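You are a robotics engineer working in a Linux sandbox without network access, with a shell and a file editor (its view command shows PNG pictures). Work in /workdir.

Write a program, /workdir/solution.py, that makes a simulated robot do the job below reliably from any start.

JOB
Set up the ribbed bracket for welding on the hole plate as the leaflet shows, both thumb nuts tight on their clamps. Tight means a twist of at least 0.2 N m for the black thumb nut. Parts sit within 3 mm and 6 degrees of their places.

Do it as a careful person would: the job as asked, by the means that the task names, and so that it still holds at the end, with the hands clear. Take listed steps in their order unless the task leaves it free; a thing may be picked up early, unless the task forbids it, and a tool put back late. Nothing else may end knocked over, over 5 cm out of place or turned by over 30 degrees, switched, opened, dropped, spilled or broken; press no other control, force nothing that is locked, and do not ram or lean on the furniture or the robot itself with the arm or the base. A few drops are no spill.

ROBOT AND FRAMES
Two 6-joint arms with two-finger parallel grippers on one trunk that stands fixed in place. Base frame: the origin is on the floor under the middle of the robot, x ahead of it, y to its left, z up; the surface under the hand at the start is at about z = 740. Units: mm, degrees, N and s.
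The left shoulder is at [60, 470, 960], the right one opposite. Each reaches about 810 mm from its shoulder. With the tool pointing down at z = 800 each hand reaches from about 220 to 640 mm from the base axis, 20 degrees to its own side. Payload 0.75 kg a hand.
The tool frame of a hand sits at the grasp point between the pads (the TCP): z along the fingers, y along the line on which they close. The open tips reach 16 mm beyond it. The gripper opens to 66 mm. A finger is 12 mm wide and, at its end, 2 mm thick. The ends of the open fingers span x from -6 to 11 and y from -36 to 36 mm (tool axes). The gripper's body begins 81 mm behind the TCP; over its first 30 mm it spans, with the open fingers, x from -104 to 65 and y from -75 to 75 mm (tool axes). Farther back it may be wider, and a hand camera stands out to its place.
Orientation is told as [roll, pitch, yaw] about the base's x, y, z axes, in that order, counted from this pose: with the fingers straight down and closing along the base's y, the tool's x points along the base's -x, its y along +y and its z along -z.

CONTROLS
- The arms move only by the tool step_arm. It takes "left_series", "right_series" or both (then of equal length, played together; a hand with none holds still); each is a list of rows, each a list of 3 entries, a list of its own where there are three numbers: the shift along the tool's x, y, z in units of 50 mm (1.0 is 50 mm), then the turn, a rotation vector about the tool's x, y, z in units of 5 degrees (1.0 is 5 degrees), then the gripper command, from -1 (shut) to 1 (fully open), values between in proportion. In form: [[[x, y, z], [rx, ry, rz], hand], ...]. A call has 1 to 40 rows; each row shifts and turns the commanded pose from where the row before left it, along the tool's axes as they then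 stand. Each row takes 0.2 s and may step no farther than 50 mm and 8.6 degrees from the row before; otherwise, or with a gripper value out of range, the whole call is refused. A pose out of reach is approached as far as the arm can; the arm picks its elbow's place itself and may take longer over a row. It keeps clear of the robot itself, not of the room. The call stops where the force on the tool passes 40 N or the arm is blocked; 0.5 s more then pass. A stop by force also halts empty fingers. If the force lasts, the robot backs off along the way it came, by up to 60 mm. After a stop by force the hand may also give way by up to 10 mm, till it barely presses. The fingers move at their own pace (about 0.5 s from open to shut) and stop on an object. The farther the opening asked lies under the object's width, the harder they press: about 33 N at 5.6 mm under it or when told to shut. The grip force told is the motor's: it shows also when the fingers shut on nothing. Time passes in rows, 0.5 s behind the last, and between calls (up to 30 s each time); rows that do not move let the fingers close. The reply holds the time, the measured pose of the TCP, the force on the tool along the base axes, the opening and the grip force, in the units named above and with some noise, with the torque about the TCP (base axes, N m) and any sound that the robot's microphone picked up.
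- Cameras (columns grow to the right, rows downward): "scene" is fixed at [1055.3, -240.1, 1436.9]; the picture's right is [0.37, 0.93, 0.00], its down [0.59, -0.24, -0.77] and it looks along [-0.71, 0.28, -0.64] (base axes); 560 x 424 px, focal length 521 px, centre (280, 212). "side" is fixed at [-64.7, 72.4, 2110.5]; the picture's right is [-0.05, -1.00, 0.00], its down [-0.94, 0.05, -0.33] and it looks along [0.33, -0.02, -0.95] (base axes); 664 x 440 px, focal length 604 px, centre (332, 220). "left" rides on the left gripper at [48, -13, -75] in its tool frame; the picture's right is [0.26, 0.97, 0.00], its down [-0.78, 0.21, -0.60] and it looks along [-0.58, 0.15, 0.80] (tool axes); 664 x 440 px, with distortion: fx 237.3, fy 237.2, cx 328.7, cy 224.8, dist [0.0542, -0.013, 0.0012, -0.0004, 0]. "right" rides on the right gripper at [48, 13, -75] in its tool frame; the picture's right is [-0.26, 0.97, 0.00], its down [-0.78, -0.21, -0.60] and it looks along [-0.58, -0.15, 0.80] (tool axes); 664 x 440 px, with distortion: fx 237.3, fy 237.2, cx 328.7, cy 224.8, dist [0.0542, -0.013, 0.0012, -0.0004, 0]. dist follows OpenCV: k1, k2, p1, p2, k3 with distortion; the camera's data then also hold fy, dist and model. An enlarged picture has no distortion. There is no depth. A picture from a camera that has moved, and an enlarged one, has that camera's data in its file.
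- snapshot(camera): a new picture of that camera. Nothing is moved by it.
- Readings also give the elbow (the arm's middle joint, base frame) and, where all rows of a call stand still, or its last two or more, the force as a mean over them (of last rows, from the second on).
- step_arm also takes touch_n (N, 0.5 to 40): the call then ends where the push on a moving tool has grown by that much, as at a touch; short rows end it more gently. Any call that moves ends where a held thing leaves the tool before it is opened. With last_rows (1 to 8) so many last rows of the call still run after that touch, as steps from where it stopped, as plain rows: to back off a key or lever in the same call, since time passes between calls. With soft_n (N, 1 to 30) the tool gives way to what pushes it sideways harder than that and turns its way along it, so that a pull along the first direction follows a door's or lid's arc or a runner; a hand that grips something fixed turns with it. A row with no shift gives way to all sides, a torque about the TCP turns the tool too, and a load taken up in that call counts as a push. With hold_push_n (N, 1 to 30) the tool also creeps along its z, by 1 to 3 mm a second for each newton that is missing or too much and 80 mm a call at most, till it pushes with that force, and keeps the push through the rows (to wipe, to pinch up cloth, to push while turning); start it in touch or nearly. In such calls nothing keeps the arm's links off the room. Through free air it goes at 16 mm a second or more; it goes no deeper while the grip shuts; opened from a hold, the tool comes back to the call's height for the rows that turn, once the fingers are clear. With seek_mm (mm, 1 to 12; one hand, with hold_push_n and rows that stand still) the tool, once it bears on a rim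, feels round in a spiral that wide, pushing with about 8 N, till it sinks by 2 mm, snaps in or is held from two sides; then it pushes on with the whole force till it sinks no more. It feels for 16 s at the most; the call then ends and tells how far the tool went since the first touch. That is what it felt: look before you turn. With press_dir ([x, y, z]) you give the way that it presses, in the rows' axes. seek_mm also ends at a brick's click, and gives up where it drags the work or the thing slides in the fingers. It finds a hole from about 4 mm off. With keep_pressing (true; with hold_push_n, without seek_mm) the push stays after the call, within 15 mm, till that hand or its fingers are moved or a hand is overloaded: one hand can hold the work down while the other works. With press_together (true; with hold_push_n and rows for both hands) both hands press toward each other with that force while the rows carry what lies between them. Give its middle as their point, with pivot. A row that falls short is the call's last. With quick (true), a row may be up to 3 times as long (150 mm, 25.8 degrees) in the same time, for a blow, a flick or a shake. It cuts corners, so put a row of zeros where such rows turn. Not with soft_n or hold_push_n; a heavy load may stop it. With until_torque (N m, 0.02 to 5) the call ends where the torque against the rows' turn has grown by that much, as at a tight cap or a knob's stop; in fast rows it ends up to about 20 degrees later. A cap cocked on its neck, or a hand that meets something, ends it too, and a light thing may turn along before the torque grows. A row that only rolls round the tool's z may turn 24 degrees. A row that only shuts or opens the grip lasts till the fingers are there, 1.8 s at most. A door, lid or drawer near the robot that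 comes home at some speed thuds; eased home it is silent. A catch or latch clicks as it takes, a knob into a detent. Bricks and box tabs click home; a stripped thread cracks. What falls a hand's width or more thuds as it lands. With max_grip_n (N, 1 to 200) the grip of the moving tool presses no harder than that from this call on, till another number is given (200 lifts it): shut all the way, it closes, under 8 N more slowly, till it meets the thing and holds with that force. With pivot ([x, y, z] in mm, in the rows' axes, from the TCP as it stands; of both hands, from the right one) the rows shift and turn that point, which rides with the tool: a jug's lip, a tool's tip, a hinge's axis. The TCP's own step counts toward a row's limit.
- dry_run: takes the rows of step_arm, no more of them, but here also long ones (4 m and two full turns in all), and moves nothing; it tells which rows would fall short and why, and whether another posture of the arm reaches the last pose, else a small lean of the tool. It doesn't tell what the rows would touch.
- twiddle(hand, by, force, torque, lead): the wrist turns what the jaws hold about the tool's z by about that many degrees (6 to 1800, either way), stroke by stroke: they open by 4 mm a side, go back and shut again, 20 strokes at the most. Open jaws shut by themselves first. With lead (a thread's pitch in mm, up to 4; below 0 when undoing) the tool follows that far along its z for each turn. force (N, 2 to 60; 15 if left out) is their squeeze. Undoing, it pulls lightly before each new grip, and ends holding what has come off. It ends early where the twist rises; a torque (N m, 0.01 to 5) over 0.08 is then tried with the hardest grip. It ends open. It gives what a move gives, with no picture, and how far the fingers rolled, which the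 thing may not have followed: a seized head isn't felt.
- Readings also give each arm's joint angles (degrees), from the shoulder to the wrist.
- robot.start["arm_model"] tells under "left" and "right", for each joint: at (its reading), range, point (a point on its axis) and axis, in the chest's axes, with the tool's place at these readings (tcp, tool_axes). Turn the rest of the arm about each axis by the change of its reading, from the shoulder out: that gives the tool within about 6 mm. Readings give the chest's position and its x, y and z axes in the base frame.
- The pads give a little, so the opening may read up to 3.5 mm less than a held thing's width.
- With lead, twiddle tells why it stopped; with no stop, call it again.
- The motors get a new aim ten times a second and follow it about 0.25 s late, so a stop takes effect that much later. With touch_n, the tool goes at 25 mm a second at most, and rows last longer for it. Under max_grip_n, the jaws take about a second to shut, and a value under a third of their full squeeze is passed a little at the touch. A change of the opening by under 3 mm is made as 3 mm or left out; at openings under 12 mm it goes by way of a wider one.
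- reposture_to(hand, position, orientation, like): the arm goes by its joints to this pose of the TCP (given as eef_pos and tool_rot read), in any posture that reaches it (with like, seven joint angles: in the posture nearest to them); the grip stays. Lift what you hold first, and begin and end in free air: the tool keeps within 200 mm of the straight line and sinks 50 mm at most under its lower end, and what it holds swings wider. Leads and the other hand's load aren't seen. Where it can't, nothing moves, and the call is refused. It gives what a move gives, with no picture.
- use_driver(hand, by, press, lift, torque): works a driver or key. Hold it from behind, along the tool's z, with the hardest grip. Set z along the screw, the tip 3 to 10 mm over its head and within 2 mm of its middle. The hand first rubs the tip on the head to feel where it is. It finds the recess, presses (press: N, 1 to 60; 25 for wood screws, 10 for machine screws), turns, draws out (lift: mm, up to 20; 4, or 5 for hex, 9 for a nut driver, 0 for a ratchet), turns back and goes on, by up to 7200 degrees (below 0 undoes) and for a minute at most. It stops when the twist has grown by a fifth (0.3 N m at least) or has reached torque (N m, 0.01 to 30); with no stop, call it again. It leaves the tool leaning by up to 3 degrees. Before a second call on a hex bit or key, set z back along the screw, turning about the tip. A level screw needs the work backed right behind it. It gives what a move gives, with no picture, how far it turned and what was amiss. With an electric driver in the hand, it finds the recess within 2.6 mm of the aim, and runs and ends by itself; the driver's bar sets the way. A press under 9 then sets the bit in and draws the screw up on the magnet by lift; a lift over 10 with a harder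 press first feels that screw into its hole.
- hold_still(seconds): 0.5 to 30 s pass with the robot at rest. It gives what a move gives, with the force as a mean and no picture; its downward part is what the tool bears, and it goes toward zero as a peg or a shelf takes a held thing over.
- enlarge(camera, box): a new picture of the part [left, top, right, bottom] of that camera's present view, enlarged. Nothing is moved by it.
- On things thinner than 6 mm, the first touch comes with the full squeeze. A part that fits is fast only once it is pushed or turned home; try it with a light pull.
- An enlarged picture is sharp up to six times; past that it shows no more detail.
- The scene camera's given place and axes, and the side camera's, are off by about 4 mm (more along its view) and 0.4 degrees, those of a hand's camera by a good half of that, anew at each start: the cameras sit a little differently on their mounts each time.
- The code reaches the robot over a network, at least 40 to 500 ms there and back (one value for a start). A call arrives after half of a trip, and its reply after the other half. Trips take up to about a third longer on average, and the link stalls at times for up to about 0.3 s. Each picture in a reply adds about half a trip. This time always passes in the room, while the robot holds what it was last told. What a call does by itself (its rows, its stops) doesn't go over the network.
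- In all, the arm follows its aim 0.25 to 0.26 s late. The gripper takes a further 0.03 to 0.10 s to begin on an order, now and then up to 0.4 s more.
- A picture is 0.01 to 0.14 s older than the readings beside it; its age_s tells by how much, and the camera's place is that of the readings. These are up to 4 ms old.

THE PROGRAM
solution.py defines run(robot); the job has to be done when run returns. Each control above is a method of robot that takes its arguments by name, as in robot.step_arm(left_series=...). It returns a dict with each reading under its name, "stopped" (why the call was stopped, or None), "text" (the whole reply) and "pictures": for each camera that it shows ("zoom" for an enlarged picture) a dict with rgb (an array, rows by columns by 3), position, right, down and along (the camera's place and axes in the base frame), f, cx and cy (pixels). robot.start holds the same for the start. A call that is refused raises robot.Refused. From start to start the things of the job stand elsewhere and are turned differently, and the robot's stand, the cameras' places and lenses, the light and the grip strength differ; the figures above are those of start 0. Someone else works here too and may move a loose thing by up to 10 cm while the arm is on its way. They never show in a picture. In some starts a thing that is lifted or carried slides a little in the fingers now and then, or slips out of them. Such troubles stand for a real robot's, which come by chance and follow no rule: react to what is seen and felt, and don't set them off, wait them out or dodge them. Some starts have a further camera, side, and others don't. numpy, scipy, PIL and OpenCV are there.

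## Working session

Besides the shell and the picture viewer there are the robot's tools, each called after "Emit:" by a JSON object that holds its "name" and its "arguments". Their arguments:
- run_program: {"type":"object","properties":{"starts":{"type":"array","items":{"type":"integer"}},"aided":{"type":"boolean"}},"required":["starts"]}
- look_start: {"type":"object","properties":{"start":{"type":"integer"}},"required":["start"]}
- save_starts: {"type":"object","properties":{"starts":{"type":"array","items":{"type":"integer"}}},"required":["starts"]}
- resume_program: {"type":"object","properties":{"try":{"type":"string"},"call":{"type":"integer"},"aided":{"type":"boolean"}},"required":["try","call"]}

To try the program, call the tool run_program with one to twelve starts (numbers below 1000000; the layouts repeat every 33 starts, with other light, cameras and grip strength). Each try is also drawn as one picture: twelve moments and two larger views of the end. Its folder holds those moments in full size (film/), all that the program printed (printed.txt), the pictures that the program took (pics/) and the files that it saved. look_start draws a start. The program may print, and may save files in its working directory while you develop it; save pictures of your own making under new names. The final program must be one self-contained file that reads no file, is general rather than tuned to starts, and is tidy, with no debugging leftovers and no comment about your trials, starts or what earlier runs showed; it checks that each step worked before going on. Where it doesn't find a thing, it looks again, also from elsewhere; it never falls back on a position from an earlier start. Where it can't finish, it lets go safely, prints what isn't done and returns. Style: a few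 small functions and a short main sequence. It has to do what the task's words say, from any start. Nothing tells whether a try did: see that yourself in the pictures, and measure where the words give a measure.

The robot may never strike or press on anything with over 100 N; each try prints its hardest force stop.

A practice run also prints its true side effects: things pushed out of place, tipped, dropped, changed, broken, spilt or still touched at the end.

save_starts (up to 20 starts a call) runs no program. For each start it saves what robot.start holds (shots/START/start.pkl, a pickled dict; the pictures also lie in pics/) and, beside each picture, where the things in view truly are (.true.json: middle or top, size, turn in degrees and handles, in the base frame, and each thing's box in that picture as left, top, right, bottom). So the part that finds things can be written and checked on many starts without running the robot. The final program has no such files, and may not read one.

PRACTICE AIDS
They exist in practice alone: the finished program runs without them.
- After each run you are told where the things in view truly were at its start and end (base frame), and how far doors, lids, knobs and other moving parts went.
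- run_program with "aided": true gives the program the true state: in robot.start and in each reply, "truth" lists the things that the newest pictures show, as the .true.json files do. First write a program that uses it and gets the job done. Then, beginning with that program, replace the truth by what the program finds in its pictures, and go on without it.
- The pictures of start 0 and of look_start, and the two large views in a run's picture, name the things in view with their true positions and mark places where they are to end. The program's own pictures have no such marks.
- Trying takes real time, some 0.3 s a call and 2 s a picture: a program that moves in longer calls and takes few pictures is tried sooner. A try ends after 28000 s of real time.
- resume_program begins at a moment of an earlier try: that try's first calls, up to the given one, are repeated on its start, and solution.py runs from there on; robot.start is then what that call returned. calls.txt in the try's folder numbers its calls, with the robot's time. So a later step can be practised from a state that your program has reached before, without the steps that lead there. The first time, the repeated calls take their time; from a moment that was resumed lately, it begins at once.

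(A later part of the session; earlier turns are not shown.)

```bash
cd /workdir; cat src/g_plan.py; cat src/z_debug.py
```

```text
# ---------------------------------------------------------------- planning grasps and routes

HOVER = 45.0
DETOUR = 6.0  # what it counts for to change hands, or to set a part down on the way


def tool_costs(arm, tools, openings, relief):
    """What speaks against each pose of the tool: a lean, awkward joints and, given a relief, little room."""
    lean = angle(tools[..., :3, 2], -UP)
    costs = np.where(lean < 60, (lean / 35) ** 2, np.inf)
    good = np.isfinite(costs)
    costs[good] += (strain(arm.solve(tools[good])) + strain(arm.solve(shift(0, 0, HOVER) @ tools[good]))) / 2
    good = np.isfinite(costs)
    if relief and good.any():
        openings, tools = np.broadcast_to(openings, good.shape)[good], tools[good]
        room = np.concatenate([(relief.room(apply(tools[k:k + 100], gripper_skin(openings[k:k + 100]))) - SKIN_ROOM).min(1)
                               for k in range(0, len(tools), 100)])
        costs[good] += np.where(room > 0.3, 3 * ramp(-room, -4, 0) ** 2, np.inf) + into_leaflet(*arm.balls(arm.solve(tools))) / 15
    return costs


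def grasp_costs(arm, kind, pose, grasps, relief=None, side=0):
    """For each grasp of a part in a pose, the least cost over the part's symmetries, and that pose of the tool.

    With a side, the whole gripper has to keep to that half of the part.
    """
    local, openings = kind.turns[:, None] @ [grasp.pose for grasp in grasps], [grasp.opening for grasp in grasps]
    costs = tool_costs(arm, pose @ local, openings, relief)
    if side:
        costs[(side * apply(local, HULL)[..., 0]).min(-1) < 2.5] = np.inf
    if kind is NUT and pose[2, 3] > 10:
        costs = np.max([np.roll(costs, -k, 0) for k in range(-4, 1)], 0)
    best = costs.argmin(0), np.arange(len(grasps))
    return costs[best], pose @ local[best]


def finish_costs(cell, arm, part, place, grasps):
    """The costs and the poses of the tool for letting a part go in its place."""
    relief = cell.relief(part, also=[(part.kind.shape, place)])
    costs, tools = grasp_costs(arm, part.kind, shift(0, 0, part.kind.drop) @ place, grasps, relief)
    return costs, shift(0, 0, -part.kind.drop) @ tools


def stopovers(cell, part, arm):
    """Poses in which an arm may leave a part on the way, and whether that is in the air, for the other hand to take."""
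    kind, relief = part.kind, cell.relief(part)
    if kind.shape.radius > 35:
        for x, y, yaw in itertools.product((340, 410), (-50, 0, 50), (-40, -20, 0, 20, 40)):
            yield shift(*apply(arm.base, (x, y, 850))) @ turn(2, yaw - 90 * arm.side), True
    spots = apply(arm.base, grid((270, -200), (560, 201), 12))
    spots[:, 2] = TABLE
    for rest in kind.rests:
        for yaw in [0] if spins_freely(kind, rest) else range(0, 360, 45):
            attitude = turn(2, yaw) @ rest
            corners = apply(attitude, thinned(kind.shape.solid, 60))
            free = spots[(relief.height(spots[:, None] + np.vstack([corners, corners + 12 * unit(corners)]), -1) <= TABLE).all(1)]
            for ideal in apply(arm.base, [(360, 0, 740), (400, 120, 740), (400, -120, 740)]) if len(free) else ():
                yield shift(*free[norm(free - ideal, axis=1).argmin()]) @ attitude, False


class Leg:
    """A planned move of a part by one arm with one grasp, as far as the pose `end` of the tool."""

    def __init__(self, cost, arm, grasp, end, then):
        self.cost, self.arm, self.grasp, self.end, self.then = cost, arm, grasp, end, then


def detour(cell, part, arm, grasps, so_far, finishes, stopover, relief):
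    """The best way on by a stopover, for an arm that holds a part in one of the grasps."""
    (pose, aloft), kind = stopover, part.kind
    costs, tools = grasp_costs(arm, kind, pose, grasps, relief, -aloft)
    best, onward = np.argmin(so_far + costs), np.inf
    for taker in [arm.other] if aloft else cell.arms:
        useful = np.flatnonzero(np.isfinite(finishes[taker]))
        if len(useful) and np.isfinite(so_far + costs).any():
            takes, _ = grasp_costs(taker, kind, pose, [kind.grasps[k] for k in useful], relief, aloft)
            onward = min(onward, (takes + finishes[taker][useful]).min())
    rolls = 0 if aloft or np.allclose(pose[2, :3], kind.rests[0][2, :3]) and kind not in (WEB, RIB) else DETOUR
    return Leg(DETOUR + rolls + so_far[best] + costs[best] + onward, arm, grasps[best], tools[best], "hand over" if aloft else "set down")


def best_leg(cell, part, place, options):
    """The best next move, out of options (arm, grasps, their costs so far): to the part's place or to a stopover."""
    kind, legs = part.kind, []
    for arm, grasps, so_far in options:
        costs, tools = finish_costs(cell, arm, part, place, grasps)
        best = np.argmin(so_far + costs)
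        legs.append(Leg(so_far[best] + costs[best], arm, grasps[best], tools[best], "fit"))
    if min(leg.cost for leg in legs) > DETOUR + 4:
        finishes = {arm: finish_costs(cell, arm, part, place, kind.grasps)[0] + [grasp.cost for grasp in kind.grasps] for arm in cell.arms}
        trials = [(*option, finishes, stopover) for option in options for stopover in stopovers(cell, part, option[0])]
        bounds = np.array([detour(cell, part, *trial, None).cost for trial in trials])
        for k in np.argsort(bounds)[:25]:
            if bounds[k] + 1 < min(leg.cost for leg in legs):
                legs.append(detour(cell, part, *trials[k], cell.relief(part, also=[(kind.shape, trials[k][-1][0])])))
    return min(legs, key=lambda leg: leg.cost)


def way_aside(cell, arm):
    """The easiest pose of the tool for leaving the held part on the table, or None."""
    part, grasps = arm.part, [arm.grasp.slipped(inv(arm.hold))]
    relief = cell.relief(part)
    options = [grasp_costs(arm, part.kind, pose, grasps, relief) for pose, aloft in stopovers(cell, part, arm) if not aloft]
    costs, tools = min(options, key=lambda option: option[0][0], default=([np.inf], None))
    return tools[0] if np.isfinite(costs[0]) else None


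def plan_pick(cell, part, place, arms, side=0):
    """The first leg for a part that one of the arms has yet to take, and the pose of the tool that takes it."""
    kind, options, tools = part.kind, [], {}
    relief = cell.relief(part, also=[part.body])
    for arm in arms:
        costs, poses = grasp_costs(arm, kind, part.pose, kind.grasps, relief, side)
        costs += [grasp.cost for grasp in kind.grasps] + part.failures * RANDOM.random(len(costs))
        useful = np.flatnonzero(np.isfinite(costs))
        tools.update({(arm, kind.grasps[k]): poses[k] for k in useful})
        if len(useful):
            options.append((arm, [kind.grasps[k] for k in useful], costs[useful]))
    if not options:
        return Leg(np.inf, None, None, None, None), None
    leg = best_leg(cell, part, place, options)
    return leg, tools[leg.arm, leg.grasp]


# ================================================================ development only
import os, pickle, time, traceback
cv2.setNumThreads(1)
LOG, TRACE, DEV = [], [], dict(n=0, robot=None, draw=True)


def say(*a):
    r = DEV["robot"]
    text = " ".join(np.array2string(np.asarray(x), precision=2, suppress_small=True, max_line_width=200).replace("\n", "") if isinstance(x, np.ndarray)
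                    else f"{x:.2f}" if isinstance(x, float) else str(x) for x in a)
    with open("log.txt", "a") as f:
        f.write(f"[{r.calls if r else 0} t{r.t if r else 0:.0f} cpu{time.process_time():.0f}] {text}\n")


def overlay(view, bodies, others=()):
    im = view.rgb[:, :, ::-1].copy()
    im[view.clear == 0] = im[view.clear == 0] * 0.75 + np.array([40, 0, 0])
    state = RANDOM.bit_generator.state
    pts, px, n = visible_edges(view, bodies, others, 900)
    RANDOM.bit_generator.state = state
    if len(px):
        o, s = view.nearest_edges(px, n, 2.0)
        for p, oo, ss in zip(px, o, s):
            cv2.circle(im, tuple((p * 16).astype(int)), 9, (0, 255, 0) if ss > .3 and abs(oo) < .8 else (255, 0, 255), -1, cv2.LINE_AA, 4)
    return im


def note(what, *a):
    if len(a) > 2 and isinstance(a[1], Fit):
        name, found, view, bodies, *others = a
        DEV["n"] += 1
        say(what, name, f"#{DEV['n']} score {found.score:.2f} n{found.count}", found.spread @ found.step)
        if DEV["draw"]:
            im = overlay(view, [(s, found.motion @ p) for s, p in bodies], others[0] if others else ())
            cv2.putText(im, f"{DEV['n']} {what} {name} {found.score:.2f}", (5, 18), 0, .6, (0, 255, 255), 2)
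            os.makedirs("ov", exist_ok=True)
            cv2.imwrite(f"ov/{DEV['n']:03d}.jpg", im, [cv2.IMWRITE_JPEG_QUALITY, 88])
    else:
        say(what, *a)


def trace(arm, before, path, free):
    TRACE.append(dict(arm=arm.name, before=before, path=path, free=free, q=arm.q, load=arm.load, trim=arm.trim.copy(),
                      force=arm.force, t=DEV["robot"].t))


def truth(kind):
    r = DEV["robot"]
    key = kind.name.split()[0 if "plate" in kind.name else -1]
    return " ".join(f"<{np.subtract(t['centre'], r.origin).round().astype(int).tolist()} y{t.get('yaw')} t{t.get('tilt')}>" for t in r.truth or [] if key in t["name"])


import ctypes, fcntl
LIBC, real_identify = ctypes.CDLL("libc.so.6"), identify


def identify(*a):
    while not DEV.get("lock") and DEV["robot"]:
        for k in range(3):
            f = open(f"/tmp/slot{k}", "w")
            try:
                fcntl.flock(f, fcntl.LOCK_EX | fcntl.LOCK_NB)
                DEV["lock"] = f
                break
            except OSError:
                f.close()
        else:
            LIBC.malloc_trim(0)
            import select
            select.select([], [], [], 1.0)
    return real_identify(*a)


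MOST_FAILURES = 4
real_prepare, real_install, RealCell = prepare, install, Cell


def Cell(robot):
    return restore(robot) if resuming(robot) else RealCell(robot)


def install(cell, kind, place):
    if not any(part.kind is kind and part.place is not None and np.allclose(part.place, place) for part in cell.parts):
        checkpoint(cell, kind.name)
        real_install(cell, kind, place)


def prepare(cell):
    if not resuming(cell.robot):
        real_prepare(cell)


class Recorder:
    """Passes calls on and keeps the replies, so that a try can be replayed without the robot."""

    def __init__(self, robot, calls=0):
        self.inner, self.start, self.Refused, self.calls, self.t, self.truth = robot, robot.start, robot.Refused, calls, 0, None
        self.file, self.origin = open("replies.pkl", "wb"), np.zeros(3)
        self.keep("start", {}, robot.start)

    def keep(self, name, args, reply):
        slim = dict(reply)
        slim["pictures"] = {k: dict(p, rgb=cv2.imencode(".png", p["rgb"], [cv2.IMWRITE_PNG_COMPRESSION, 1])[1]) for k, p in reply.get("pictures", {}).items()}
        pickle.dump((name, args, slim), self.file)
        self.file.flush()
        self.t = reply.get("t", self.t)
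        self.truth = reply.get("truth") or self.truth
        for t in self.truth or []:
            if "web" in t["name"] and not self.origin.any():
                self.origin = np.r_[np.add(t["centre"][:2], (20, -290)), 765]

    def __getattr__(self, name):
        def call(**args):
            if DEV.get("lock"):
                DEV.pop("lock").close()
            LIBC.malloc_trim(0)
            reply = getattr(self.inner, name)(**args)
            self.calls += 1
            self.keep(name, args, reply)
            if reply.get("stopped"):
                say("STOPPED", name, reply["stopped"])
            for line in reply.get("text", "").splitlines():
                if "sound" in line or "heard" in line or "out of reach" in line:
                    say("SOUND", line)
            return reply
        return call


def develop(body):
    def run(robot):
        DEV["robot"] = robot = Recorder(robot)
        try:
            body(robot)
        except Exception:
            say(traceback.format_exc())
            print(traceback.format_exc()[-600:])
        pickle.dump(TRACE, open("trace.pkl", "wb"))
        say("end")
    return run


ARM_STATE = "base command hold first_hold errors covariance trim opening load checked_at in_step mount told_mount".split()


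def checkpoint(cell, label):
    r = DEV["robot"]
    kinds = {k.name: k for k, _ in LEAFLET}
    state = dict(t=r.t, pos=cell.arms[0].reading[:3, 3] + cell.arms[1].reading[:3, 3], lenses=cell.robot.start["pictures"],
                 arms=[dict({k: getattr(a, k) for k in ARM_STATE}, part=a.part and cell.parts.index(a.part),
                            grasp=a.grasp and dict(a.grasp.__dict__)) for a in cell.arms],
                 parts=[(p.pose, p.place, p.failures, p.tight) for p in cell.parts], label=label, origin=r.origin)
    state["lenses"] = {k: dict(p, rgb=np.zeros(p["rgb"].shape[:2] + (0,))) for k, p in state["lenses"].items()}
    pickle.dump(state, open(f"state_{r.t:.1f}.pkl", "wb"))
    say("CHECKPOINT", label, "call", r.calls)
    pickle.dump(TRACE, open("trace.pkl", "wb"))


def resuming(robot):
    return robot.start["t"] > 1


def restore(robot):
    import glob
    where = np.add(robot.start["left_eef_pos"], robot.start["right_eef_pos"])
    files = [f for f in glob.glob("/workdir/runs/*/state_*.pkl") if abs(float(f.split("state_")[1][:-4]) - robot.start["t"]) < 3]
    states = [pickle.load(open(f, "rb")) for f in sorted(files, key=lambda f: -os.path.getmtime(f))]
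    state = min(states, key=lambda s: round(norm(s["pos"] - where), 1))
    say("RESUMED", state["label"], state["t"], robot.start["t"], norm(state["pos"] - where))
    robot.start = dict(robot.start, pictures=state["lenses"])
    cell = RealCell(robot)
    for p, (p.pose, p.place, p.failures, p.tight) in zip(cell.parts, state["parts"]):
        pass
    for arm, s in zip(cell.arms, state["arms"]):
        arm.__dict__.update(s)
        arm.part = None if s["part"] is None else cell.parts[s["part"]]
        if s["grasp"]:
            arm.grasp = copy.copy(PIN.grasps[0])
            arm.grasp.__dict__.update(s["grasp"])
    DEV["state"], robot.origin = state, state["origin"]
    return cell
```

```bash
cd /workdir; cat src/h_job.py
```

```text
# ---------------------------------------------------------------- picking up

def surroundings(kind, poses, margin):
    """Points around a part in each of the poses, for a picture to take in."""
    corners = np.vstack([apply(pose, kind.shape.corners) for pose in poses])
    return np.vstack([corners + (x, y, 0) for x, y in outline(2 * margin, 2 * margin)])


def look_closely(cell, arm, part):
    """How a lying part has to be moved to where the hand's camera sees it; a part that is not there is lost."""
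    kind = part.kind
    view = cell.look(arm, surroundings(kind, [part.pose], 22))
    for sideways in (3, 9):
        spread = resting_doubt(kind, part.pose, sideways)
        spread[2, 2] += 2
        found = fit(view, [part.body], part.middle, spread, cell.bodies(part))
        note("close", kind.name, found, view, [part.body], cell.bodies(part))  #D
        if found.score > 0.45 and found.count > 40:
            part.pose = found.motion @ part.pose
            return found.motion
    if part is not arm.other.part:
        cell.phantoms.setdefault(kind, []).append(part.body)
        part.lose()
    raise Mishap(f"the {kind.name} is not where it was seen")


def take_hold(cell, arm, part, grasp, tool):
    """Bring the open hand over a part, look, go down and close on it."""
    arm.opening = OPEN
    cell.travel(arm, shift(0, 0, HOVER) @ tool, polite=part is arm.other.part)
    for _ in range(3):
        before, tool = tool, look_closely(cell, arm, part) @ tool
        if norm(gap(before, tool)) < 7:
            break
        arm.move(shift(0, 0, HOVER) @ tool)
    if not np.isfinite(tool_costs(arm, tool[None], grasp.opening, None)[0]):
        raise Mishap(f"the {part.kind.name} has to be taken in another way")
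    arm.opening = grasp.opening
    clearance = apply(part.pose, part.kind.shape.corners)[:, 2].max() - apply(tool, TIP)[2] + 7
    arm.settle(shift(0, 0, clearance) @ tool, TIP[None], 1.5, 4)
    if arm.settle(tool, TIP[None], 1.5, 1.5, free=False) > 2.5:
        raise Mishap(f"the fingers do not get down to the {part.kind.name}")
    arm.grip(0)
    note("gripped", arm.name, arm.width, grasp.width, gap(tool, arm.pose))  #D
    if not max(grasp.width / 2, grasp.width - 5) < arm.width < grasp.width + 2:
        arm.grip(grasp.opening)
        raise Mishap(f"the fingers missed the {part.kind.name}")
    arm.part, arm.grasp, arm.hold = part, grasp, inv(arm.pose) @ part.pose
    arm.hold[1, 3] -= gap(SAME, inv(arm.pose) @ tool)[1]


def watch(cell, arm, place=None):
    """Measure how the part sits in the hand; near its place, the camera is first set right on the fixture."""
    kind, fixture, pose = arm.part.kind, cell.fixture(arm.part), arm.pose @ arm.hold
    view = cell.look(arm, surroundings(kind, [pose], 14) if place is None else surroundings(kind, [pose, place], 50 - kind.shape.radius / 3))
    if place is not None:
        arm.register(view, fixture, [(kind.shape, pose)])
    body, fits = (kind.shape, arm.pose @ arm.hold), []
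    for spread in doubt((2, 0.6, 2), (1.5, 4, 1.5), arm.pose), doubt((7, 1, 7), (3, 15, 3), arm.pose):
        fits.append(fit(view, [body], arm.pose[:3, 3], spread, fixture))
        note("held", kind.name, fits[-1], view, [body], fixture)  #D
        if fits[-1].score > 0.62:
            break
    found = fits[-1] if fits[-1].score > fits[0].score + 0.05 else fits[0]
    if found.score < 0.4:
        raise Mishap(f"the {kind.name} is not to be made out in the hand")
    arm.hold = inv(arm.pose) @ found.motion @ body[1]


def let_go(arm):
    """Leave the held part where it is."""
    arm.forget_part()
    arm.relax()
    arm.grip(arm.grasp.opening)


def withdraw(arm):
    arm.move(shift(0, 0, HOVER) @ arm.pose, 15, free=False)


def lift(cell, arm):
    """Take the weight of the part in the hand, from the table or from the other hand."""
    if arm.part is arm.other.part:
        arm.load = arm.part.kind.mass
        arm.relax()
        let_go(arm.other)
        withdraw(arm.other)
        cell.park(arm.other)
    else:
        start, arm.load = arm.pose, arm.part.kind.mass
        arm.move(shift(0, 0, 35) @ start, 10, free=False)
    watch(cell, arm)


# ---------------------------------------------------------------- putting down and fitting

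def nearest_twin(kind, place, pose):
    """Of the poses that count as the place, the one nearest to the given pose."""
    twin = min(place @ kind.turns, key=lambda twin: norm(gap(twin, pose)[3:]))
    return twin @ turn(2, gap(SAME, inv(twin) @ pose)[5]) if spins_freely(kind, twin) else twin


def misfit(kind, pose, place):
    """How far a part's corners are from where they are in the place: sideways, and in height."""
    offsets = abs(apply(pose, kind.shape.corners) - apply(nearest_twin(kind, place, pose), kind.shape.corners))
    return norm(offsets[:, :2], axis=1).max(), offsets[:, 2].max()


def tool_over(arm, place, height):
    """The pose of the tool that has the held part at a height over its place."""
    return shift(0, 0, height) @ nearest_twin(arm.part.kind, place, arm.pose @ arm.hold) @ inv(arm.hold)


def height_over(arm, place):
    return apply(arm.pose @ arm.hold, arm.part.kind.shape.middle)[2] - apply(place, arm.part.kind.shape.middle)[2]


def line_up(cell, arm, place):
    """Hold the part right over its place, as the camera sees it."""
    kind = arm.part.kind
    for _ in range(2):
        watch(cell, arm, place)
        arm.settle(tool_over(arm, place, kind.entry + 5), apply(arm.hold, kind.shape.corners), kind.play, 2.5)


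def release_height(cell, arm, place):
    """How far over its place the part has to be let go for the fingertips to stay clear."""
    skins = gripper_skin(np.array([arm.grasp.width, arm.grasp.opening]))[:, SKIN[:, 2] > 0]
    tips = apply(tool_over(arm, place, 0), skins.reshape(-1, 3))
    return float(np.clip((cell.relief(arm.part).height(tips, 1) + 0.5 - tips[:, 2]).max(), 0, arm.part.kind.drop))


def sink(arm, place, height):
    """Lower the part to a height over its place, feeling for the way in where it catches; tells if it got there."""
    for radius in (0, 1.5, 3):
        if radius:
            arm.wiggle(tool_over(arm, place, height_over(arm, place) - 6), radius)
        arm.move(tool_over(arm, place, height - 3), 6, free=False)
        over = height_over(arm, place)
        note("sink", arm.part.kind.name, height, radius, over, gap(tool_over(arm, place, over), arm.pose))  #D
        if over < height + 2.2:
            return True
    return False


def insert(cell, arm, place):
    """Lower the part into its place; tells whether it went in."""
    kind, end = arm.part.kind, release_height(cell, arm, place)
    first = max(kind.entry - 5, end)
    if not all(sink(arm, place, height) for height in np.linspace(first, end, int(np.ceil((first - end) / 10)) + 1)):
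        return False
    watch(cell, arm, place)
    sideways, upward = misfit(kind, arm.pose @ arm.hold, shift(0, 0, end / 2) @ place)
    note("inserted", kind.name, sideways, upward, end)  #D
    return upward < 2.4 + end and sideways < 3


def look_at_place(cell, arm, part, place):
    """Measure how a part that has been let go sits at its place; if it is not there, it is lost."""
    kind, others = part.kind, cell.fixture(part)
    view = cell.look(arm, surroundings(kind, [place], 50 - kind.shape.radius / 3))
    body = kind.shape, nearest_twin(kind, place, part.pose)
    arm.register(view, others, [body])
    spread = doubt((1, 1, 2), (1.5, 1.5, 0.01 if spins_freely(kind, place) else 2))
    found = fit(view, [body], apply(place, kind.shape.middle), spread, others)
    note("confirm", kind.name, found, view, [body], others)  #D
    part.pose = found.motion @ body[1]
    note("confirmed", kind.name, np.array(misfit(kind, part.pose, place)), truth(kind))  #D
    if found.score < 0.4:
        part.lose()
        raise Mishap(f"the {kind.name} is not to be seen in its place")


def sits(part, place):
    return max(misfit(part.kind, part.pose, place)) < 2.5


def fit_in(cell, arm, place, tool):
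    part, kind = arm.part, arm.part.kind
    cell.travel(arm, shift(0, 0, kind.entry + 14) @ tool)
    for _ in range(4):
        line_up(cell, arm, place)
        if kind is NUT:
            return screw_on(cell, arm, place)
        if insert(cell, arm, place):
            break
        arm.move(tool_over(arm, place, kind.entry + 9), 8, free=False)
    else:
        raise Mishap(f"the {kind.name} does not go in")
    let_go(arm)
    withdraw(arm)
    arm.grip(OPEN)
    look_at_place(cell, arm, part, place)
    if not sits(part, place):
        raise Mishap(f"the {kind.name} does not sit in its place")


def set_down(cell, arm, tool):
    cell.travel(arm, shift(0, 0, 25) @ tool)
    arm.move(shift(0, 0, -5) @ tool, 5, free=False)
    let_go(arm)
    withdraw(arm)


# ---------------------------------------------------------------- the thumb nuts

TIGHT_LAG = 2.0  # degrees by which the wrist gives under a twist of well over 0.3 N m


def on_stud(part, place):
    offset = part.pose[:3, 3] - place[:3, 3]
    return part.kind is NUT and part.pose[2, 2] > 0.98 and norm(offset[:2]) < 2.5 and offset[2] < NUT.entry + 2


def stroke_of(cell, arm, part, place, tool):
    """The longest clockwise turn about the stud that the tool can make through a pose: its poses, 5 degrees apart."""
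    tools = place @ turn(2, np.arange(300, -301, -5)) @ inv(place) @ tool
    costs, middle = tool_costs(arm, tools, arm.grasp.opening, cell.relief(part)), len(tools) // 2
    barred = np.flatnonzero(np.r_[True, costs > min(costs[middle], 8) + 3, True]) - 1
    return tools[barred[barred < middle].max() + 1:barred[barred > middle].min()], middle - barred[barred < middle].max() - 1


def screw_on(cell, arm, place):
    """Set the held nut on its stud, and turn it down stroke by stroke till it is tight."""
    part = arm.part
    stroke, at = stroke_of(cell, arm, part, place, tool_over(arm, place, 0))
    if len(stroke) < 6:
        raise Mishap("the hand has no room to turn the thumb nut")
    height, arm.load = min(height_over(arm, place), NUT.entry), 0.0
    arm.move(shift(0, 0, height - 5) @ stroke[at], 4, free=False)
    note("nut", height_over(arm, place), len(stroke), at, gap(shift(0, 0, height) @ stroke[at], arm.pose))  #D
    checkpoint(cell, "nut")  #D
    for _ in range(2 + 800 // len(stroke)):
        arm.follow(paced(arm.solve(shift(0, 0, height - 1) @ stroke[max(at, 0):]), 30), free=False, press=1.5)
        lag = gap(stroke[-1], arm.pose)[5]
        note("stroke", lag, arm.twist, height_over(arm, place), arm.width, gap(shift(0, 0, height) @ stroke[-1], arm.pose))  #D
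        let_go(arm)
        look_at_place(cell, arm, part, shift(0, 0, height) @ place)
        height, at = part.pose[2, 3] - place[2, 3], 0
        if not on_stud(part, place):
            raise Mishap("the thumb nut is not on its stud")
        if lag > TIGHT_LAG and height < 1.5:
            part.tight = True
            return withdraw(arm)
        arm.follow(paced(arm.solve(shift(0, 0, height) @ stroke[::-1]), 30), free=False)
        arm.grip(0)
        arm.part, arm.hold = part, inv(arm.pose) @ part.pose
    raise Mishap("the thumb nut does not get tight")


# ---------------------------------------------------------------- the job

SEARCH_ORDER = (WEB, RIB, FOOT, TOP, COPPER, CLAMP, PIN, NUT, BOSS)


def survey(cell):
    """Look over the whole table for the parts that are lost."""
    views = []
    for arm in cell.arms:
        views += survey_views(cell, arm)
    for apart in (True, False):
        for kind in SEARCH_ORDER:
            identify(cell, kind, views, TABLE_AREA, apart)
    note("found", [(p.kind.name, None if p.pose is None else p.middle.round().tolist()) for p in cell.parts if p.place is None])  #D


def search(cell, part, place):
    """Look for a lost part around where it was last, and then everywhere."""
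    if part.last_pose is not None:
        spot = apply(part.last_pose, part.kind.shape.middle) * [1, 1, 0]
        arm = min(cell.arms, key=lambda arm: norm(apply(arm.base @ arm.shoulder, np.zeros(3)) - spot))
        arm.opening, area = OPEN, np.c_[outline(240, 240, 0, *spot[:2]), np.zeros(4)]
        ways = (0, 0, -1), (0.5, 0, -1), (0, -0.5 * arm.side, -1)
        views = list(filter(None, (cell.go_and_look(arm, area, (300, 380, 460), looking_along(way)) for way in ways)))
        for apart in (True, False):
            identify(cell, part.kind, views, area[[2, 0], :2], apart, [place, part.last_pose])
    if part.pose is None:
        survey(cell)
    if part.pose is None:
        cell.phantoms.pop(part.kind, None)
        raise Mishap(f"a {part.kind.name} is not to be found")


def pick_up(cell, part, place, arms, side=0):
    leg, tool = plan_pick(cell, part, place, arms, side)
    note("plan", part.kind.name, leg.cost, leg.arm and (leg.arm.name, leg.then, leg.grasp.point, leg.grasp.width, round(angle(tool[:3, 2], -UP)), round(angle(leg.end[:3, 2], -UP))))  #D
    if not np.isfinite(leg.cost):
        raise Mishap(f"no hand can take the {part.kind.name}")
    take_hold(cell, leg.arm, part, leg.grasp, tool)
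    if on_stud(part, place):
        screw_on(cell, leg.arm, place)
    else:
        lift(cell, leg.arm)


def carry_on(cell, arm, place):
    """Take the held part one leg further on its way to its place."""
    part = arm.part
    leg = best_leg(cell, part, place, [(arm, [arm.grasp.slipped(inv(arm.hold))], np.zeros(1))])
    note("leg", part.kind.name, leg.cost, leg.then)  #D
    if not np.isfinite(leg.cost):
        raise Mishap(f"the {part.kind.name} cannot be brought to its place")
    if leg.then == "fit":
        fit_in(cell, arm, place, leg.end)
    elif leg.then == "set down":
        set_down(cell, arm, leg.end)
    else:
        cell.travel(arm, leg.end)
        watch(cell, arm)
        part.pose = arm.pose @ arm.hold
        pick_up(cell, part, place, [arm.other], side=-np.sign(inv(arm.hold)[0, 3]))


def put_aside(cell, arm):
    """Leave the held part on a free spot of the table, or else as low as the hand gets where it is."""
    tool = way_aside(cell, arm)
    if tool is None:
        corners = apply(arm.pose @ arm.hold, arm.part.kind.shape.corners)
        points = np.vstack([corners, apply(arm.pose, gripper_skin(arm.grasp.opening))])
        tool = shift(0, 0, (cell.relief(arm.part).height(points, 2) - points[:, 2]).max() + 3) @ arm.pose
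    set_down(cell, arm, tool)


def recover(cell, give_up_hold):
    """After a mishap, get both hands clear of things."""
    for arm in cell.arms:
        try:
            if arm.part and not arm.load:
                let_go(arm)
            cell.rise(arm)
            if arm.part and give_up_hold:
                put_aside(cell, arm)
        except Mishap as mishap:
            note("RECOVERY FAILED", mishap)  #D
            continue


def is_done(part, place):
    return part.pose is not None and (part.tight if part.kind is NUT else sits(part, place))


def install(cell, kind, place):
    """Get a part of the kind into the place, whatever happens on the way."""
    spare = [part for part in cell.parts if part.kind is kind and part.place is None]
    part, trouble = min(spare, key=lambda part: np.inf if part.pose is None else part.middle[1]), "it takes too many steps"
    for _ in range(40):
        holder = next((arm for arm in cell.arms if arm.part is part), None)
        try:
            if holder:
                carry_on(cell, holder, place)
            elif is_done(part, place):
                part.place, part.pose = place, part.pose if kind is CLAMP else nearest_twin(kind, place, part.pose)
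                return
            elif part.pose is None:
                search(cell, part, place)
            else:
                pick_up(cell, part, place, cell.arms)
        except Mishap as mishap:
            note("MISHAP", mishap, truth(kind))  #D
            part.failures, trouble = part.failures + 1, mishap
            if part.failures > MOST_FAILURES:
                break
            recover(cell, give_up_hold=part.failures % 2 == 0)
    raise Mishap(f"a {kind.name} could not be fitted: {trouble}")


MOST_FAILURES = 9


def prepare(cell):
    wake_up(cell)
    for arm in cell.arms:
        calibrate(cell, arm)
    survey(cell)


def run(robot):
    cell = Cell(robot)
    try:
        prepare(cell)
        for kind, places in LEAFLET:
            for place in places:
                install(cell, kind, place)
    except Mishap as mishap:
        print(f"Stopped, as {mishap}. Not fitted:", ", ".join(part.kind.name for part in cell.parts if part.place is None))
        note("GAVE UP", mishap)  #D
        recover(cell, give_up_hold=True)
    for arm in cell.arms:
        cell.park(arm)
```

```bash
cd /workdir; cat src/c_vision.py; cat tmp/ed.py tmp/fake.py tmp/mock.py tmp/p1.py build.py
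```

```text
# ---------------------------------------------------------------- pictures and model fitting

BINS = 8
RANDOM = np.random.default_rng(1)


class View:
    """An undistorted picture, where it was taken from, and which of it the robot's blocks (sets of corners) hide."""

    def __init__(self, picture, pose, blocks=()):
        self.rgb, self.pose = picture["rgb"], pose
        self.f, self.centre = picture["f"], np.array([picture["cx"], picture["cy"]]) - 0.5
        self.image = cv2.GaussianBlur(np.log(self.rgb.astype(np.float32) + 30), (0, 0), 0.9)
        self.clear = np.zeros(self.rgb.shape[:2], np.uint8)
        self.clear[3:-3, 3:-3] = 1
        for corners in blocks:
            if apply(inv(pose), corners)[:, 2].min() < 5:
                continue
            hull = cv2.convexHull(self.pixels(corners).astype(np.int32))
            cv2.fillConvexPoly(self.clear, hull, 0)
            cv2.polylines(self.clear, [hull], True, 0, 2 + int(self.f / 80))
        self.maps = {}

    def pixels(self, points):
        local = apply(inv(self.pose), points)
        return local[..., :2] / np.maximum(local[..., 2:], 1.0) * self.f + self.centre

    def index(self, pixels):
        rows, cols = self.clear.shape
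        return (pixels[..., 1] + 0.5).clip(0, rows - 1).astype(int), (pixels[..., 0] + 0.5).clip(0, cols - 1).astype(int)

    def sees(self, points):
        return self.clear[self.index(self.pixels(points))] > 0

    def colours(self, points):
        return np.exp(self.image[self.index(self.pixels(points))]) - 29

    def scale(self, point):
        """Pixels to the mm."""
        return self.f / norm(point - self.pose[:3, 3])

    def edge_map(self, slack):
        """For each direction, how clear an edge lies within slack pixels: 0 to 255."""
        if 0 not in self.maps:
            dx, dy = cv2.Sobel(self.image, -1, 1, 0) / 8, cv2.Sobel(self.image, -1, 0, 1) / 8
            xx, xy, yy = (cv2.GaussianBlur((a * b).mean(2), (0, 0), 0.8) for a, b in ((dx, dx), (dx, dy), (dy, dy)))
            power = np.sqrt(np.hypot(xx - yy, 2 * xy))
            sharp = np.maximum(power - cv2.GaussianBlur(power, (0, 0), 2.5) - 0.4 * np.median(power), 0)
            twice = np.arctan2(2 * xy, xx - yy)
            clarity = 255 * sharp / (sharp + 0.006) * self.clear
            self.maps[0] = [(clarity * np.maximum(np.cos(twice - 2 * np.pi * k / BINS), 0) ** 2).astype(np.uint8) for k in range(BINS)]
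        if slack not in self.maps:
            disc = cv2.getStructuringElement(cv2.MORPH_ELLIPSE, (2 * slack - 1,) * 2)
            self.maps[slack] = np.stack([cv2.GaussianBlur(cv2.dilate(m, disc), (0, 0), 0.6 * slack) for m in self.maps[0]])
        return self.maps[slack]

    def nearest_edges(self, pixels, normals, reach):
        """Offset along the normal to the nearest edge, and that edge's strength from 0 to 1."""
        steps = np.arange(-reach - 4, reach + 4.1, 0.5)
        lines = pixels[:, None] + steps[:, None] * normals[:, None]
        across = normals[:, None, ::-1] * [1, -1]
        profile = sum(cv2.remap(self.image, (lines + k * across).astype(np.float32), None, cv2.INTER_LINEAR,
                                borderMode=cv2.BORDER_REPLICATE) for k in (-1.5, 0, 1.5)) / 3
        slope = np.sqrt(((profile[:, 2:] - profile[:, :-2]) ** 2).mean(2))
        left, mid, right = slope[:, 6:-8], slope[:, 7:-7], slope[:, 8:-6]
        sharp = np.maximum(mid - np.minimum(slope[:, 1:-13], slope[:, 13:-1]) - 0.002, 0)
        strength = sharp / (sharp + 0.008) * ((mid >= left) & (mid > right))
        offsets = steps[8:-8] + 0.25 * (left - right) / np.minimum(left - 2 * mid + right, -1e-9)
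        best = np.argmax(strength * np.exp(-(steps[8:-8] / reach) ** 2), axis=1)
        rows = np.arange(len(pixels))
        return offsets[rows, best].clip(-reach, reach), strength[rows, best]


def visible_edges(view, bodies, others=(), most=1200):
    """Points, pixels and picture normals of those edges of the bodies (shape, pose) that the view should show."""
    eye, found = view.pose[:3, 3], []
    for shape, pose in bodies:
        edges, local_eye = shape.edges, apply(inv(pose), eye)
        sight = local_eye - edges[:, :3]
        first, second = (sight * edges[:, 6:9]).sum(1) > 0, (sight * edges[:, 9:12]).sum(1) > 0
        edges = edges[np.where(edges[:, 12] > 0, first | second, first ^ second)]
        lifted = edges[:, :3] + 0.3 * unit(edges[:, 6:9] + edges[:, 9:12])
        found.append(np.c_[apply(pose, edges[:, :3]), edges[:, 3:6] @ pose[:3, :3].T, apply(pose, lifted)])
    found = np.vstack(found)
    pixels = view.pixels(found[:, :3])
    along = view.pixels(found[:, :3] + found[:, 3:6]) - pixels
    length = norm(along, axis=1)
    keep = np.flatnonzero((view.clear[view.index(pixels)] > 0) & (RANDOM.random(len(found)) < length / min(1.5, np.median(length))))
    keep = thinned(keep, 2 * most)
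    for shape, pose in [*bodies, *others]:
        keep = keep[~shape.hides(pose, found[keep, 6:], eye)]
    keep = thinned(keep, most)
    return found[keep, :3], pixels[keep], unit(along[keep])[:, ::-1] * [1, -1]


def thinned(items, most):
    return items[np.linspace(0, len(items) - 1, min(most, len(items))).astype(int)]


def direction_bins(normals):
    return np.round(np.arctan2(normals[..., 1], normals[..., 0]) / np.pi * BINS).astype(int) % BINS


def pixel_rates(view, points, about, spread):
    """How the points' pixels move with each column of spread, a step (shift, rotation vector) of one sigma."""
    moves = spread[:3].T + np.cross(np.radians(spread[3:].T), (points - about)[:, None])
    return (view.pixels(points[:, None] + 0.01 * moves) - view.pixels(points)[:, None]) / 0.01


def search_steps(view, pixels, normals, rates):
    """The few steps, in sigmas, that lay the most edge samples on edges: a coarse-to-fine random search."""
    size, bins = rates.shape[1], direction_bins(normals)
    flat = rates.transpose(1, 0, 2).reshape(size, -1).astype(np.float32)
    metric = flat @ flat.T / len(pixels)
    width = np.sqrt(np.trace(metric))
    steps = np.vstack([np.zeros(size), RANDOM.normal(size=(int(np.clip(6 * width ** 2, 200, 2500)), size)) * 1.2])
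    for slack in [s for s in (13, 8, 5, 3, 2, 1) if s <= max(2.0, width / 2.5)]:
        for _ in range(2):
            spots = pixels.astype(np.float32) + (steps.astype(np.float32) @ flat).reshape(len(steps), -1, 2)
            scores = view.edge_map(slack)[(bins, *view.index(spots))].mean(1) / 255 - 0.004 * (steps ** 2).sum(1)
            best = distinct(steps[np.argsort(-scores)[:250]], metric, slack, 8)
            jitter = np.linalg.cholesky(inv(metric * size / slack ** 2 + 2 * np.eye(size)))
            steps = np.vstack([best, *(b + RANDOM.normal(size=(70, size)) @ jitter.T for b in best)])
    return best[:3]


def distinct(steps, metric, apart, count):
    kept = []
    while len(steps) and len(kept) < count:
        kept.append(steps[0])
        away = steps - steps[0]
        steps = steps[((away @ metric) * away).sum(1) > apart ** 2]
    return np.array(kept)


class Fit:
    """A step in sigmas of a spread, the weight (inverse covariance) that backs it, and the share of edges confirmed."""

    def __init__(self, about, spread, step=np.zeros(6), weight=np.eye(6), score=0.0, count=0):
        self.about, self.spread, self.step, self.weight, self.score, self.count = about, spread, step, weight, score, count
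        self.motion = motion(spread @ step, about)


def settle_fit(view, bodies, others, about, spread, step):
    """Least squares on the nearest edges, from the given step in sigmas."""
    for reach in (3.0, 2.0):
        moved = motion(spread @ step, about)
        points, _, normals = visible_edges(view, [(shape, moved @ pose) for shape, pose in bodies], others)
        if len(points) < 12:
            return Fit(about, spread)
        points = apply(inv(moved), points)
        for _ in range(3):
            now = apply(motion(spread @ step, about), points)
            offsets, strength = view.nearest_edges(view.pixels(now), normals, reach)
            rates = (pixel_rates(view, now, about + spread[:3] @ step, spread) * normals[:, None]).sum(2)
            trust = strength / (1 + (offsets / (0.35 * reach)) ** 2) ** 2 * min(1, 300 / len(points))
            weight = (rates.T * trust) @ rates + np.eye(6)
            step = step + np.linalg.solve(weight, (rates.T * trust) @ offsets - step)
    return Fit(about, spread, step, weight, np.mean(strength * np.exp(-offsets ** 2)) - 0.002 * step @ step, len(points))


def fit(view, bodies, about, spread, others=()):
    """Move the bodies as one, within the doubt given as spread about a point, till their edges lie on the picture's."""
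    points, pixels, normals = visible_edges(view, bodies, others, most=200)
    if len(points) < 12:
        return Fit(about, spread)
    steps = search_steps(view, pixels, normals, pixel_rates(view, points, about, spread))
    return max((settle_fit(view, bodies, others, about, spread, step) for step in steps), key=lambda f: f.score)


def fused(fits):
    """What fits of the same thing in different views tell together."""
    weight = sum(f.weight - np.eye(6) for f in fits) + np.eye(6)
    step = np.linalg.solve(weight, sum(f.weight @ f.step for f in fits))
    return Fit(fits[0].about, fits[0].spread, step, weight, np.mean([f.score for f in fits]), sum(f.count for f in fits))


def sweep(view, shape, attitudes, spots, cell):
    """Lay the shape in each attitude on each of the spots, a cell apart; the best (score, pose) of each neighbourhood."""
    tiles = spots[:, :2] // (30 + shape.radius) @ [1000, 1]
    found = []
    for tile in np.unique(tiles):
        near = spots[tiles == tile]
        centre = near.mean(0)
        edge_map = view.edge_map(min((2, 3, 5, 8, 13), key=lambda s: abs(s - 0.7 * cell * view.scale(centre))))
        options = []
        for attitude in attitudes:
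            points, _, normals = visible_edges(view, [(shape, shift(*centre) @ attitude)], most=80)
            if len(points) >= 12:
                bins, index = direction_bins(normals), view.index(view.pixels(points + (near - centre)[:, None]))
                scores = (edge_map[(bins, *index)] - 0.4 * edge_map[(bins - BINS // 2, *index)]).mean(1) / 255
                options.append((scores.max(), shift(*near[scores.argmax()]) @ attitude))
        found += sorted(options, key=lambda option: -option[0])[:2]
    return sorted(found, key=lambda option: -option[0])


def grid(low, high, cell, z=0.0):
    x, y = np.meshgrid(*(np.arange(a, b, cell) for a, b in zip(low, high)))
    return np.c_[x.ravel(), y.ravel(), np.full(x.size, z)]


def camera_pose(picture):
    return frame(Rotation.from_matrix(np.c_[picture["right"], picture["down"], picture["along"]]).as_matrix(), picture["position"])


def picture_of(robot, camera, pose, points):
    """An enlarged picture that takes in the points, from the camera that stands at the pose."""
    lens, local = robot.start["pictures"][camera], apply(inv(pose), points)
    size = np.array(lens["rgb"].shape[1::-1])
    pixels = (local[:, :2] / np.maximum(local[:, 2:], 1.0) * lens["f"] * 1.02 + [lens["cx"], lens["cy"]]).clip(0, size)
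    half = size / 2 * np.clip(((np.ptp(pixels, axis=0) + 16) / size).max(), 1 / 6, 1)
    centre = np.clip((pixels.min(0) + pixels.max(0)) / 2, half, size - half)
    return robot.enlarge(camera=camera, box=[round(v) for v in (*(centre - half), *(centre + half))])["pictures"]["zoom"]
"""Small helper for editing the sources."""
class Ed:
    def __init__(s,name):
        import glob
        s.p=glob.glob(f'/workdir/src/{name}*')[0]; s.s=open(s.p).read()
    def rep(s,a,b):
        assert s.s.count(a)==1,(s.s.count(a),a)
        s.s=s.s.replace(a,b); s.save(); return s
    def cut(s,a,b,new):
        assert s.s.count(a)==1,(s.s.count(a),a)
        i=s.s.index(a); j=s.s.index(b,i+1) if b else len(s.s)
        s.s=s.s[:i]+new+s.s[j:]; s.save(); return s
    def save(s): open(s.p,'w').write(s.s)
"""Syntax and name check."""
import ast,builtins,sys
src=open('/workdir/solution.py').read(); tree=ast.parse(src)
defined=set(dir(builtins))
for n in ast.walk(tree):
    if isinstance(n,(ast.FunctionDef,ast.ClassDef)): defined.add(n.name)
    elif isinstance(n,ast.Name) and isinstance(n.ctx,ast.Store): defined.add(n.id)
    elif isinstance(n,ast.arg): defined.add(n.arg)
    elif isinstance(n,ast.alias): defined.add((n.asname or n.name).split('.')[0])
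    elif isinstance(n,ast.ExceptHandler) and n.name: defined.add(n.name)
used={n.id for n in ast.walk(tree) if isinstance(n,ast.Name) and isinstance(n.ctx,ast.Load)}
attrs={n.attr for n in ast.walk(tree) if isinstance(n,ast.Attribute)}
print('undefined',used-defined)
top={n.name for n in tree.body if isinstance(n,(ast.FunctionDef,ast.ClassDef))}|{m.id for n in tree.body if isinstance(n,ast.Assign) for t in n.targets for m in ast.walk(t) if isinstance(m,ast.Name)}
print('unused',top-used, {m.name for n in tree.body if isinstance(n,ast.ClassDef) for m in n.body if isinstance(m,ast.FunctionDef)}-attrs)
"""Runs the job on a mock robot with perfect sight, to catch plain errors. mock.py START [MISHAP_RATE]"""
import os,sys
os.environ['OMP_NUM_THREADS']='1'
exec(open('/workdir/tmp/p1.py').read().split("if __name__")[0])
VERB=int(os.environ.get('V',0))
def note(what,*a):
    if what in ('plan','leg','MISHAP','GAVE UP','RECOVERY FAILED','nut','early','drag') or VERB: print(f'{ROBOT.t:.0f}',what,*[np.round(x,1) if isinstance(x,(float,np.ndarray)) else x for x in a if not isinstance(x,(list,Fit,View))])
def trace(*a): pass
def truth(k): return ""
def checkpoint(*a): pass
class Mock:
    Refused=KeyError
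    def __init__(s,start):
        s.start=start; s.t=0; s.cmd={}; s.q={}; s.w={'left':66,'right':66}; s.target={}; s.cell=None; s.turned=0
        for n,side in (('left',1),('right',-1)):
            s.q[n]=PARKED.copy(); s.cmd[n]=shift(60,470*side,960)@chain(PARKED)[6]
    def go(s,n):
        arm=[a for a in s.cell.arms if a.name==n][0]
        o=joints_for(inv(arm.shoulder)@s.cmd[n]); own,load=torques(o,arm.load)
        bal=o+SAG*own+GIVE*load; fr=FRICTION+FRICTION_RISE*abs(own+load)
        s.q[n]=s.q[n].clip(bal-fr,bal+fr)
        s.short|= o[1]>-8.8 or o[2]<1
    def reply(s):
        r=dict(t=s.t,stopped=None,text='out of reach' if s.short else '')
        for n,side in (('left',1),('right',-1)):
            p=shift(60,470*side,960)@chain(s.q[n])[6]
            r[n+'_tool_rot']=Rotation.from_matrix((p@DOWN)[:3,:3]).as_euler('xyz',degrees=True); r[n+'_eef_pos']=p[:3,3]
            r[n+'_gripper_width']=s.w[n]; r[n+'_contact_force']=[0,0,0]; r[n+'_torque']=[0,0,0]
        return r
    def step_arm(s,**k):
        s.short=False
        (key,rows),=[(a,b) for a,b in k.items() if a.endswith('series')]; n=key[:-7]
        assert 1<=len(rows)<=40
        for a,b,g in rows:
            assert norm(a)<=1 and norm(b)<=8.6/5 and -1<=g<=1
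            s.cmd[n]=s.cmd[n]@frame(rot(np.array(b)*5),np.array(a)*50); s.go(n); s.t+=.2
        s.w[n]=max(33*(g+1),s.target.get(n,0)-1.2) if g<-0.99 else 33*(g+1); s.t+=.8
        return s.reply()
    def reposture_to(s,hand,position,orientation,like):
        s.short=False
        s.cmd[hand]=frame(Rotation.from_euler('xyz',orientation,degrees=True).as_matrix(),position)@DOWN; s.go(hand); s.t+=2
        return s.reply()
class FakeView:
    def __init__(s,pose): s.pose=pose
rng=np.random.default_rng(0); RATE=float(sys.argv[2]) if len(sys.argv)>2 else 0
def fit(view,bodies,about,spread,others=()):
    return Fit(about,spread,score=0.9 if rng.random()>RATE else 0.1,count=200)
Cell.look=lambda s,arm,points: FakeView(arm.pose@arm.mount)
Arm.register=lambda *a,**k: True
def identify(cell,kind,views,area,apart,hints=()):
    for p in cell.parts:
        if p.kind is kind and p.pose is None: p.pose=p.last_pose
real_take=take_hold
def take_hold(cell,arm,part,grasp,tool):
    ROBOT.target[arm.name]=grasp.width; real_take(cell,arm,part,grasp,tool)
real_look=look_at_place
def look_at_place(cell,arm,part,place):
    real_look(cell,arm,part,place)
    if part.kind is NUT: part.pose=part.pose.copy(); part.pose[2,3]=max(21,part.pose[2,3]-2)
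TIGHT_LAG=-5
real_sink=sink
def sink(arm,place,height):
    ok=real_sink(arm,place,height); arm.move(tool_over(arm,place,height),6,free=False); return ok
RealCell=Cell
for s in sys.argv[1].split(','):
    cell=truecell(int(s)); ROBOT=Mock(cell.robot.start); ROBOT.cell=cell; ROBOT.short=False
    cell.robot=ROBOT
    for a in cell.arms: a.robot=ROBOT; a.read(ROBOT.reply())
    for a in cell.arms: a.reposture(PARKED)
    prepare=lambda cell: None
    Cell=lambda robot: cell
    t=time.process_time(); run(ROBOT); Cell=RealCell
    print('START',s,'sim time',round(ROBOT.t),'cpu',round(time.process_time()-t),'left',[p.kind.name for p in cell.parts if p.place is None])
exec(open('/workdir/tmp/sv.py').read())
import time
def note(*a): pass
def truecell(s):
    O,T=things(s)
    class R: start=pickle.load(open(f'/workdir/shots/{s}/start.pkl','rb'))
    cell=Cell(R)
    for a in cell.arms: a.base=shift(*-O)
    free=list(cell.parts)
    for k,c,yaw,tilt in T:
        p=[p for p in free if p.kind is k][0]; free.remove(p)
        R_=turn(2,yaw)@turn(1,tilt)
        mid=(k.shape.corners.min(0)+k.shape.corners.max(0))/2
        p.pose=shift(*c)@R_@shift(*-mid)
    return cell
if __name__=='__main__':
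  for s in map(int,sys.argv[1:]):
    cell=truecell(s); out=[]
    for kind,places in LEAFLET:
        for place in places:
            part=min((p for p in cell.parts if p.kind is kind and p.place is None),key=lambda p:p.middle[1])
            t=time.process_time(); leg,tool=plan_pick(cell,part,place,cell.arms); t=time.process_time()-t
            out.append(f"{kind.name.split()[-1 if 'plate' not in kind.name else 0]} {leg.cost:.1f}"+(f" {leg.arm.name[0]} {angle(tool[:3,2],-UP):.0f}>{angle(leg.end[:3,2],-UP):.0f}"+('' if leg.then=='fit' else ' '+leg.then.upper()) if np.isfinite(leg.cost) else '')+(f' {t:.0f}s' if t>2 else ''))
            part.pose=part.place=place
    print(s,things(s)[0][:2],' | '.join(out))
"""build.py [final | EXPERIMENT.py]"""
import glob, sys, re
arg = sys.argv[1] if len(sys.argv) > 1 else None
files = sorted(glob.glob('/workdir/src/*.py'))
if arg == 'final':
    text = ''.join(open(f).read() for f in files if 'z_debug' not in f)
    text = ''.join(l for l in text.splitlines(True) if not l.rstrip().endswith('#D'))
else:
    text = ''.join(open(f).read() for f in files) + (open(arg).read() if arg else '') + '\n\nrun = develop(run)\n'
open('/workdir/solution.py', 'w').write(text)
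print(len(text.splitlines()), 'lines')
```

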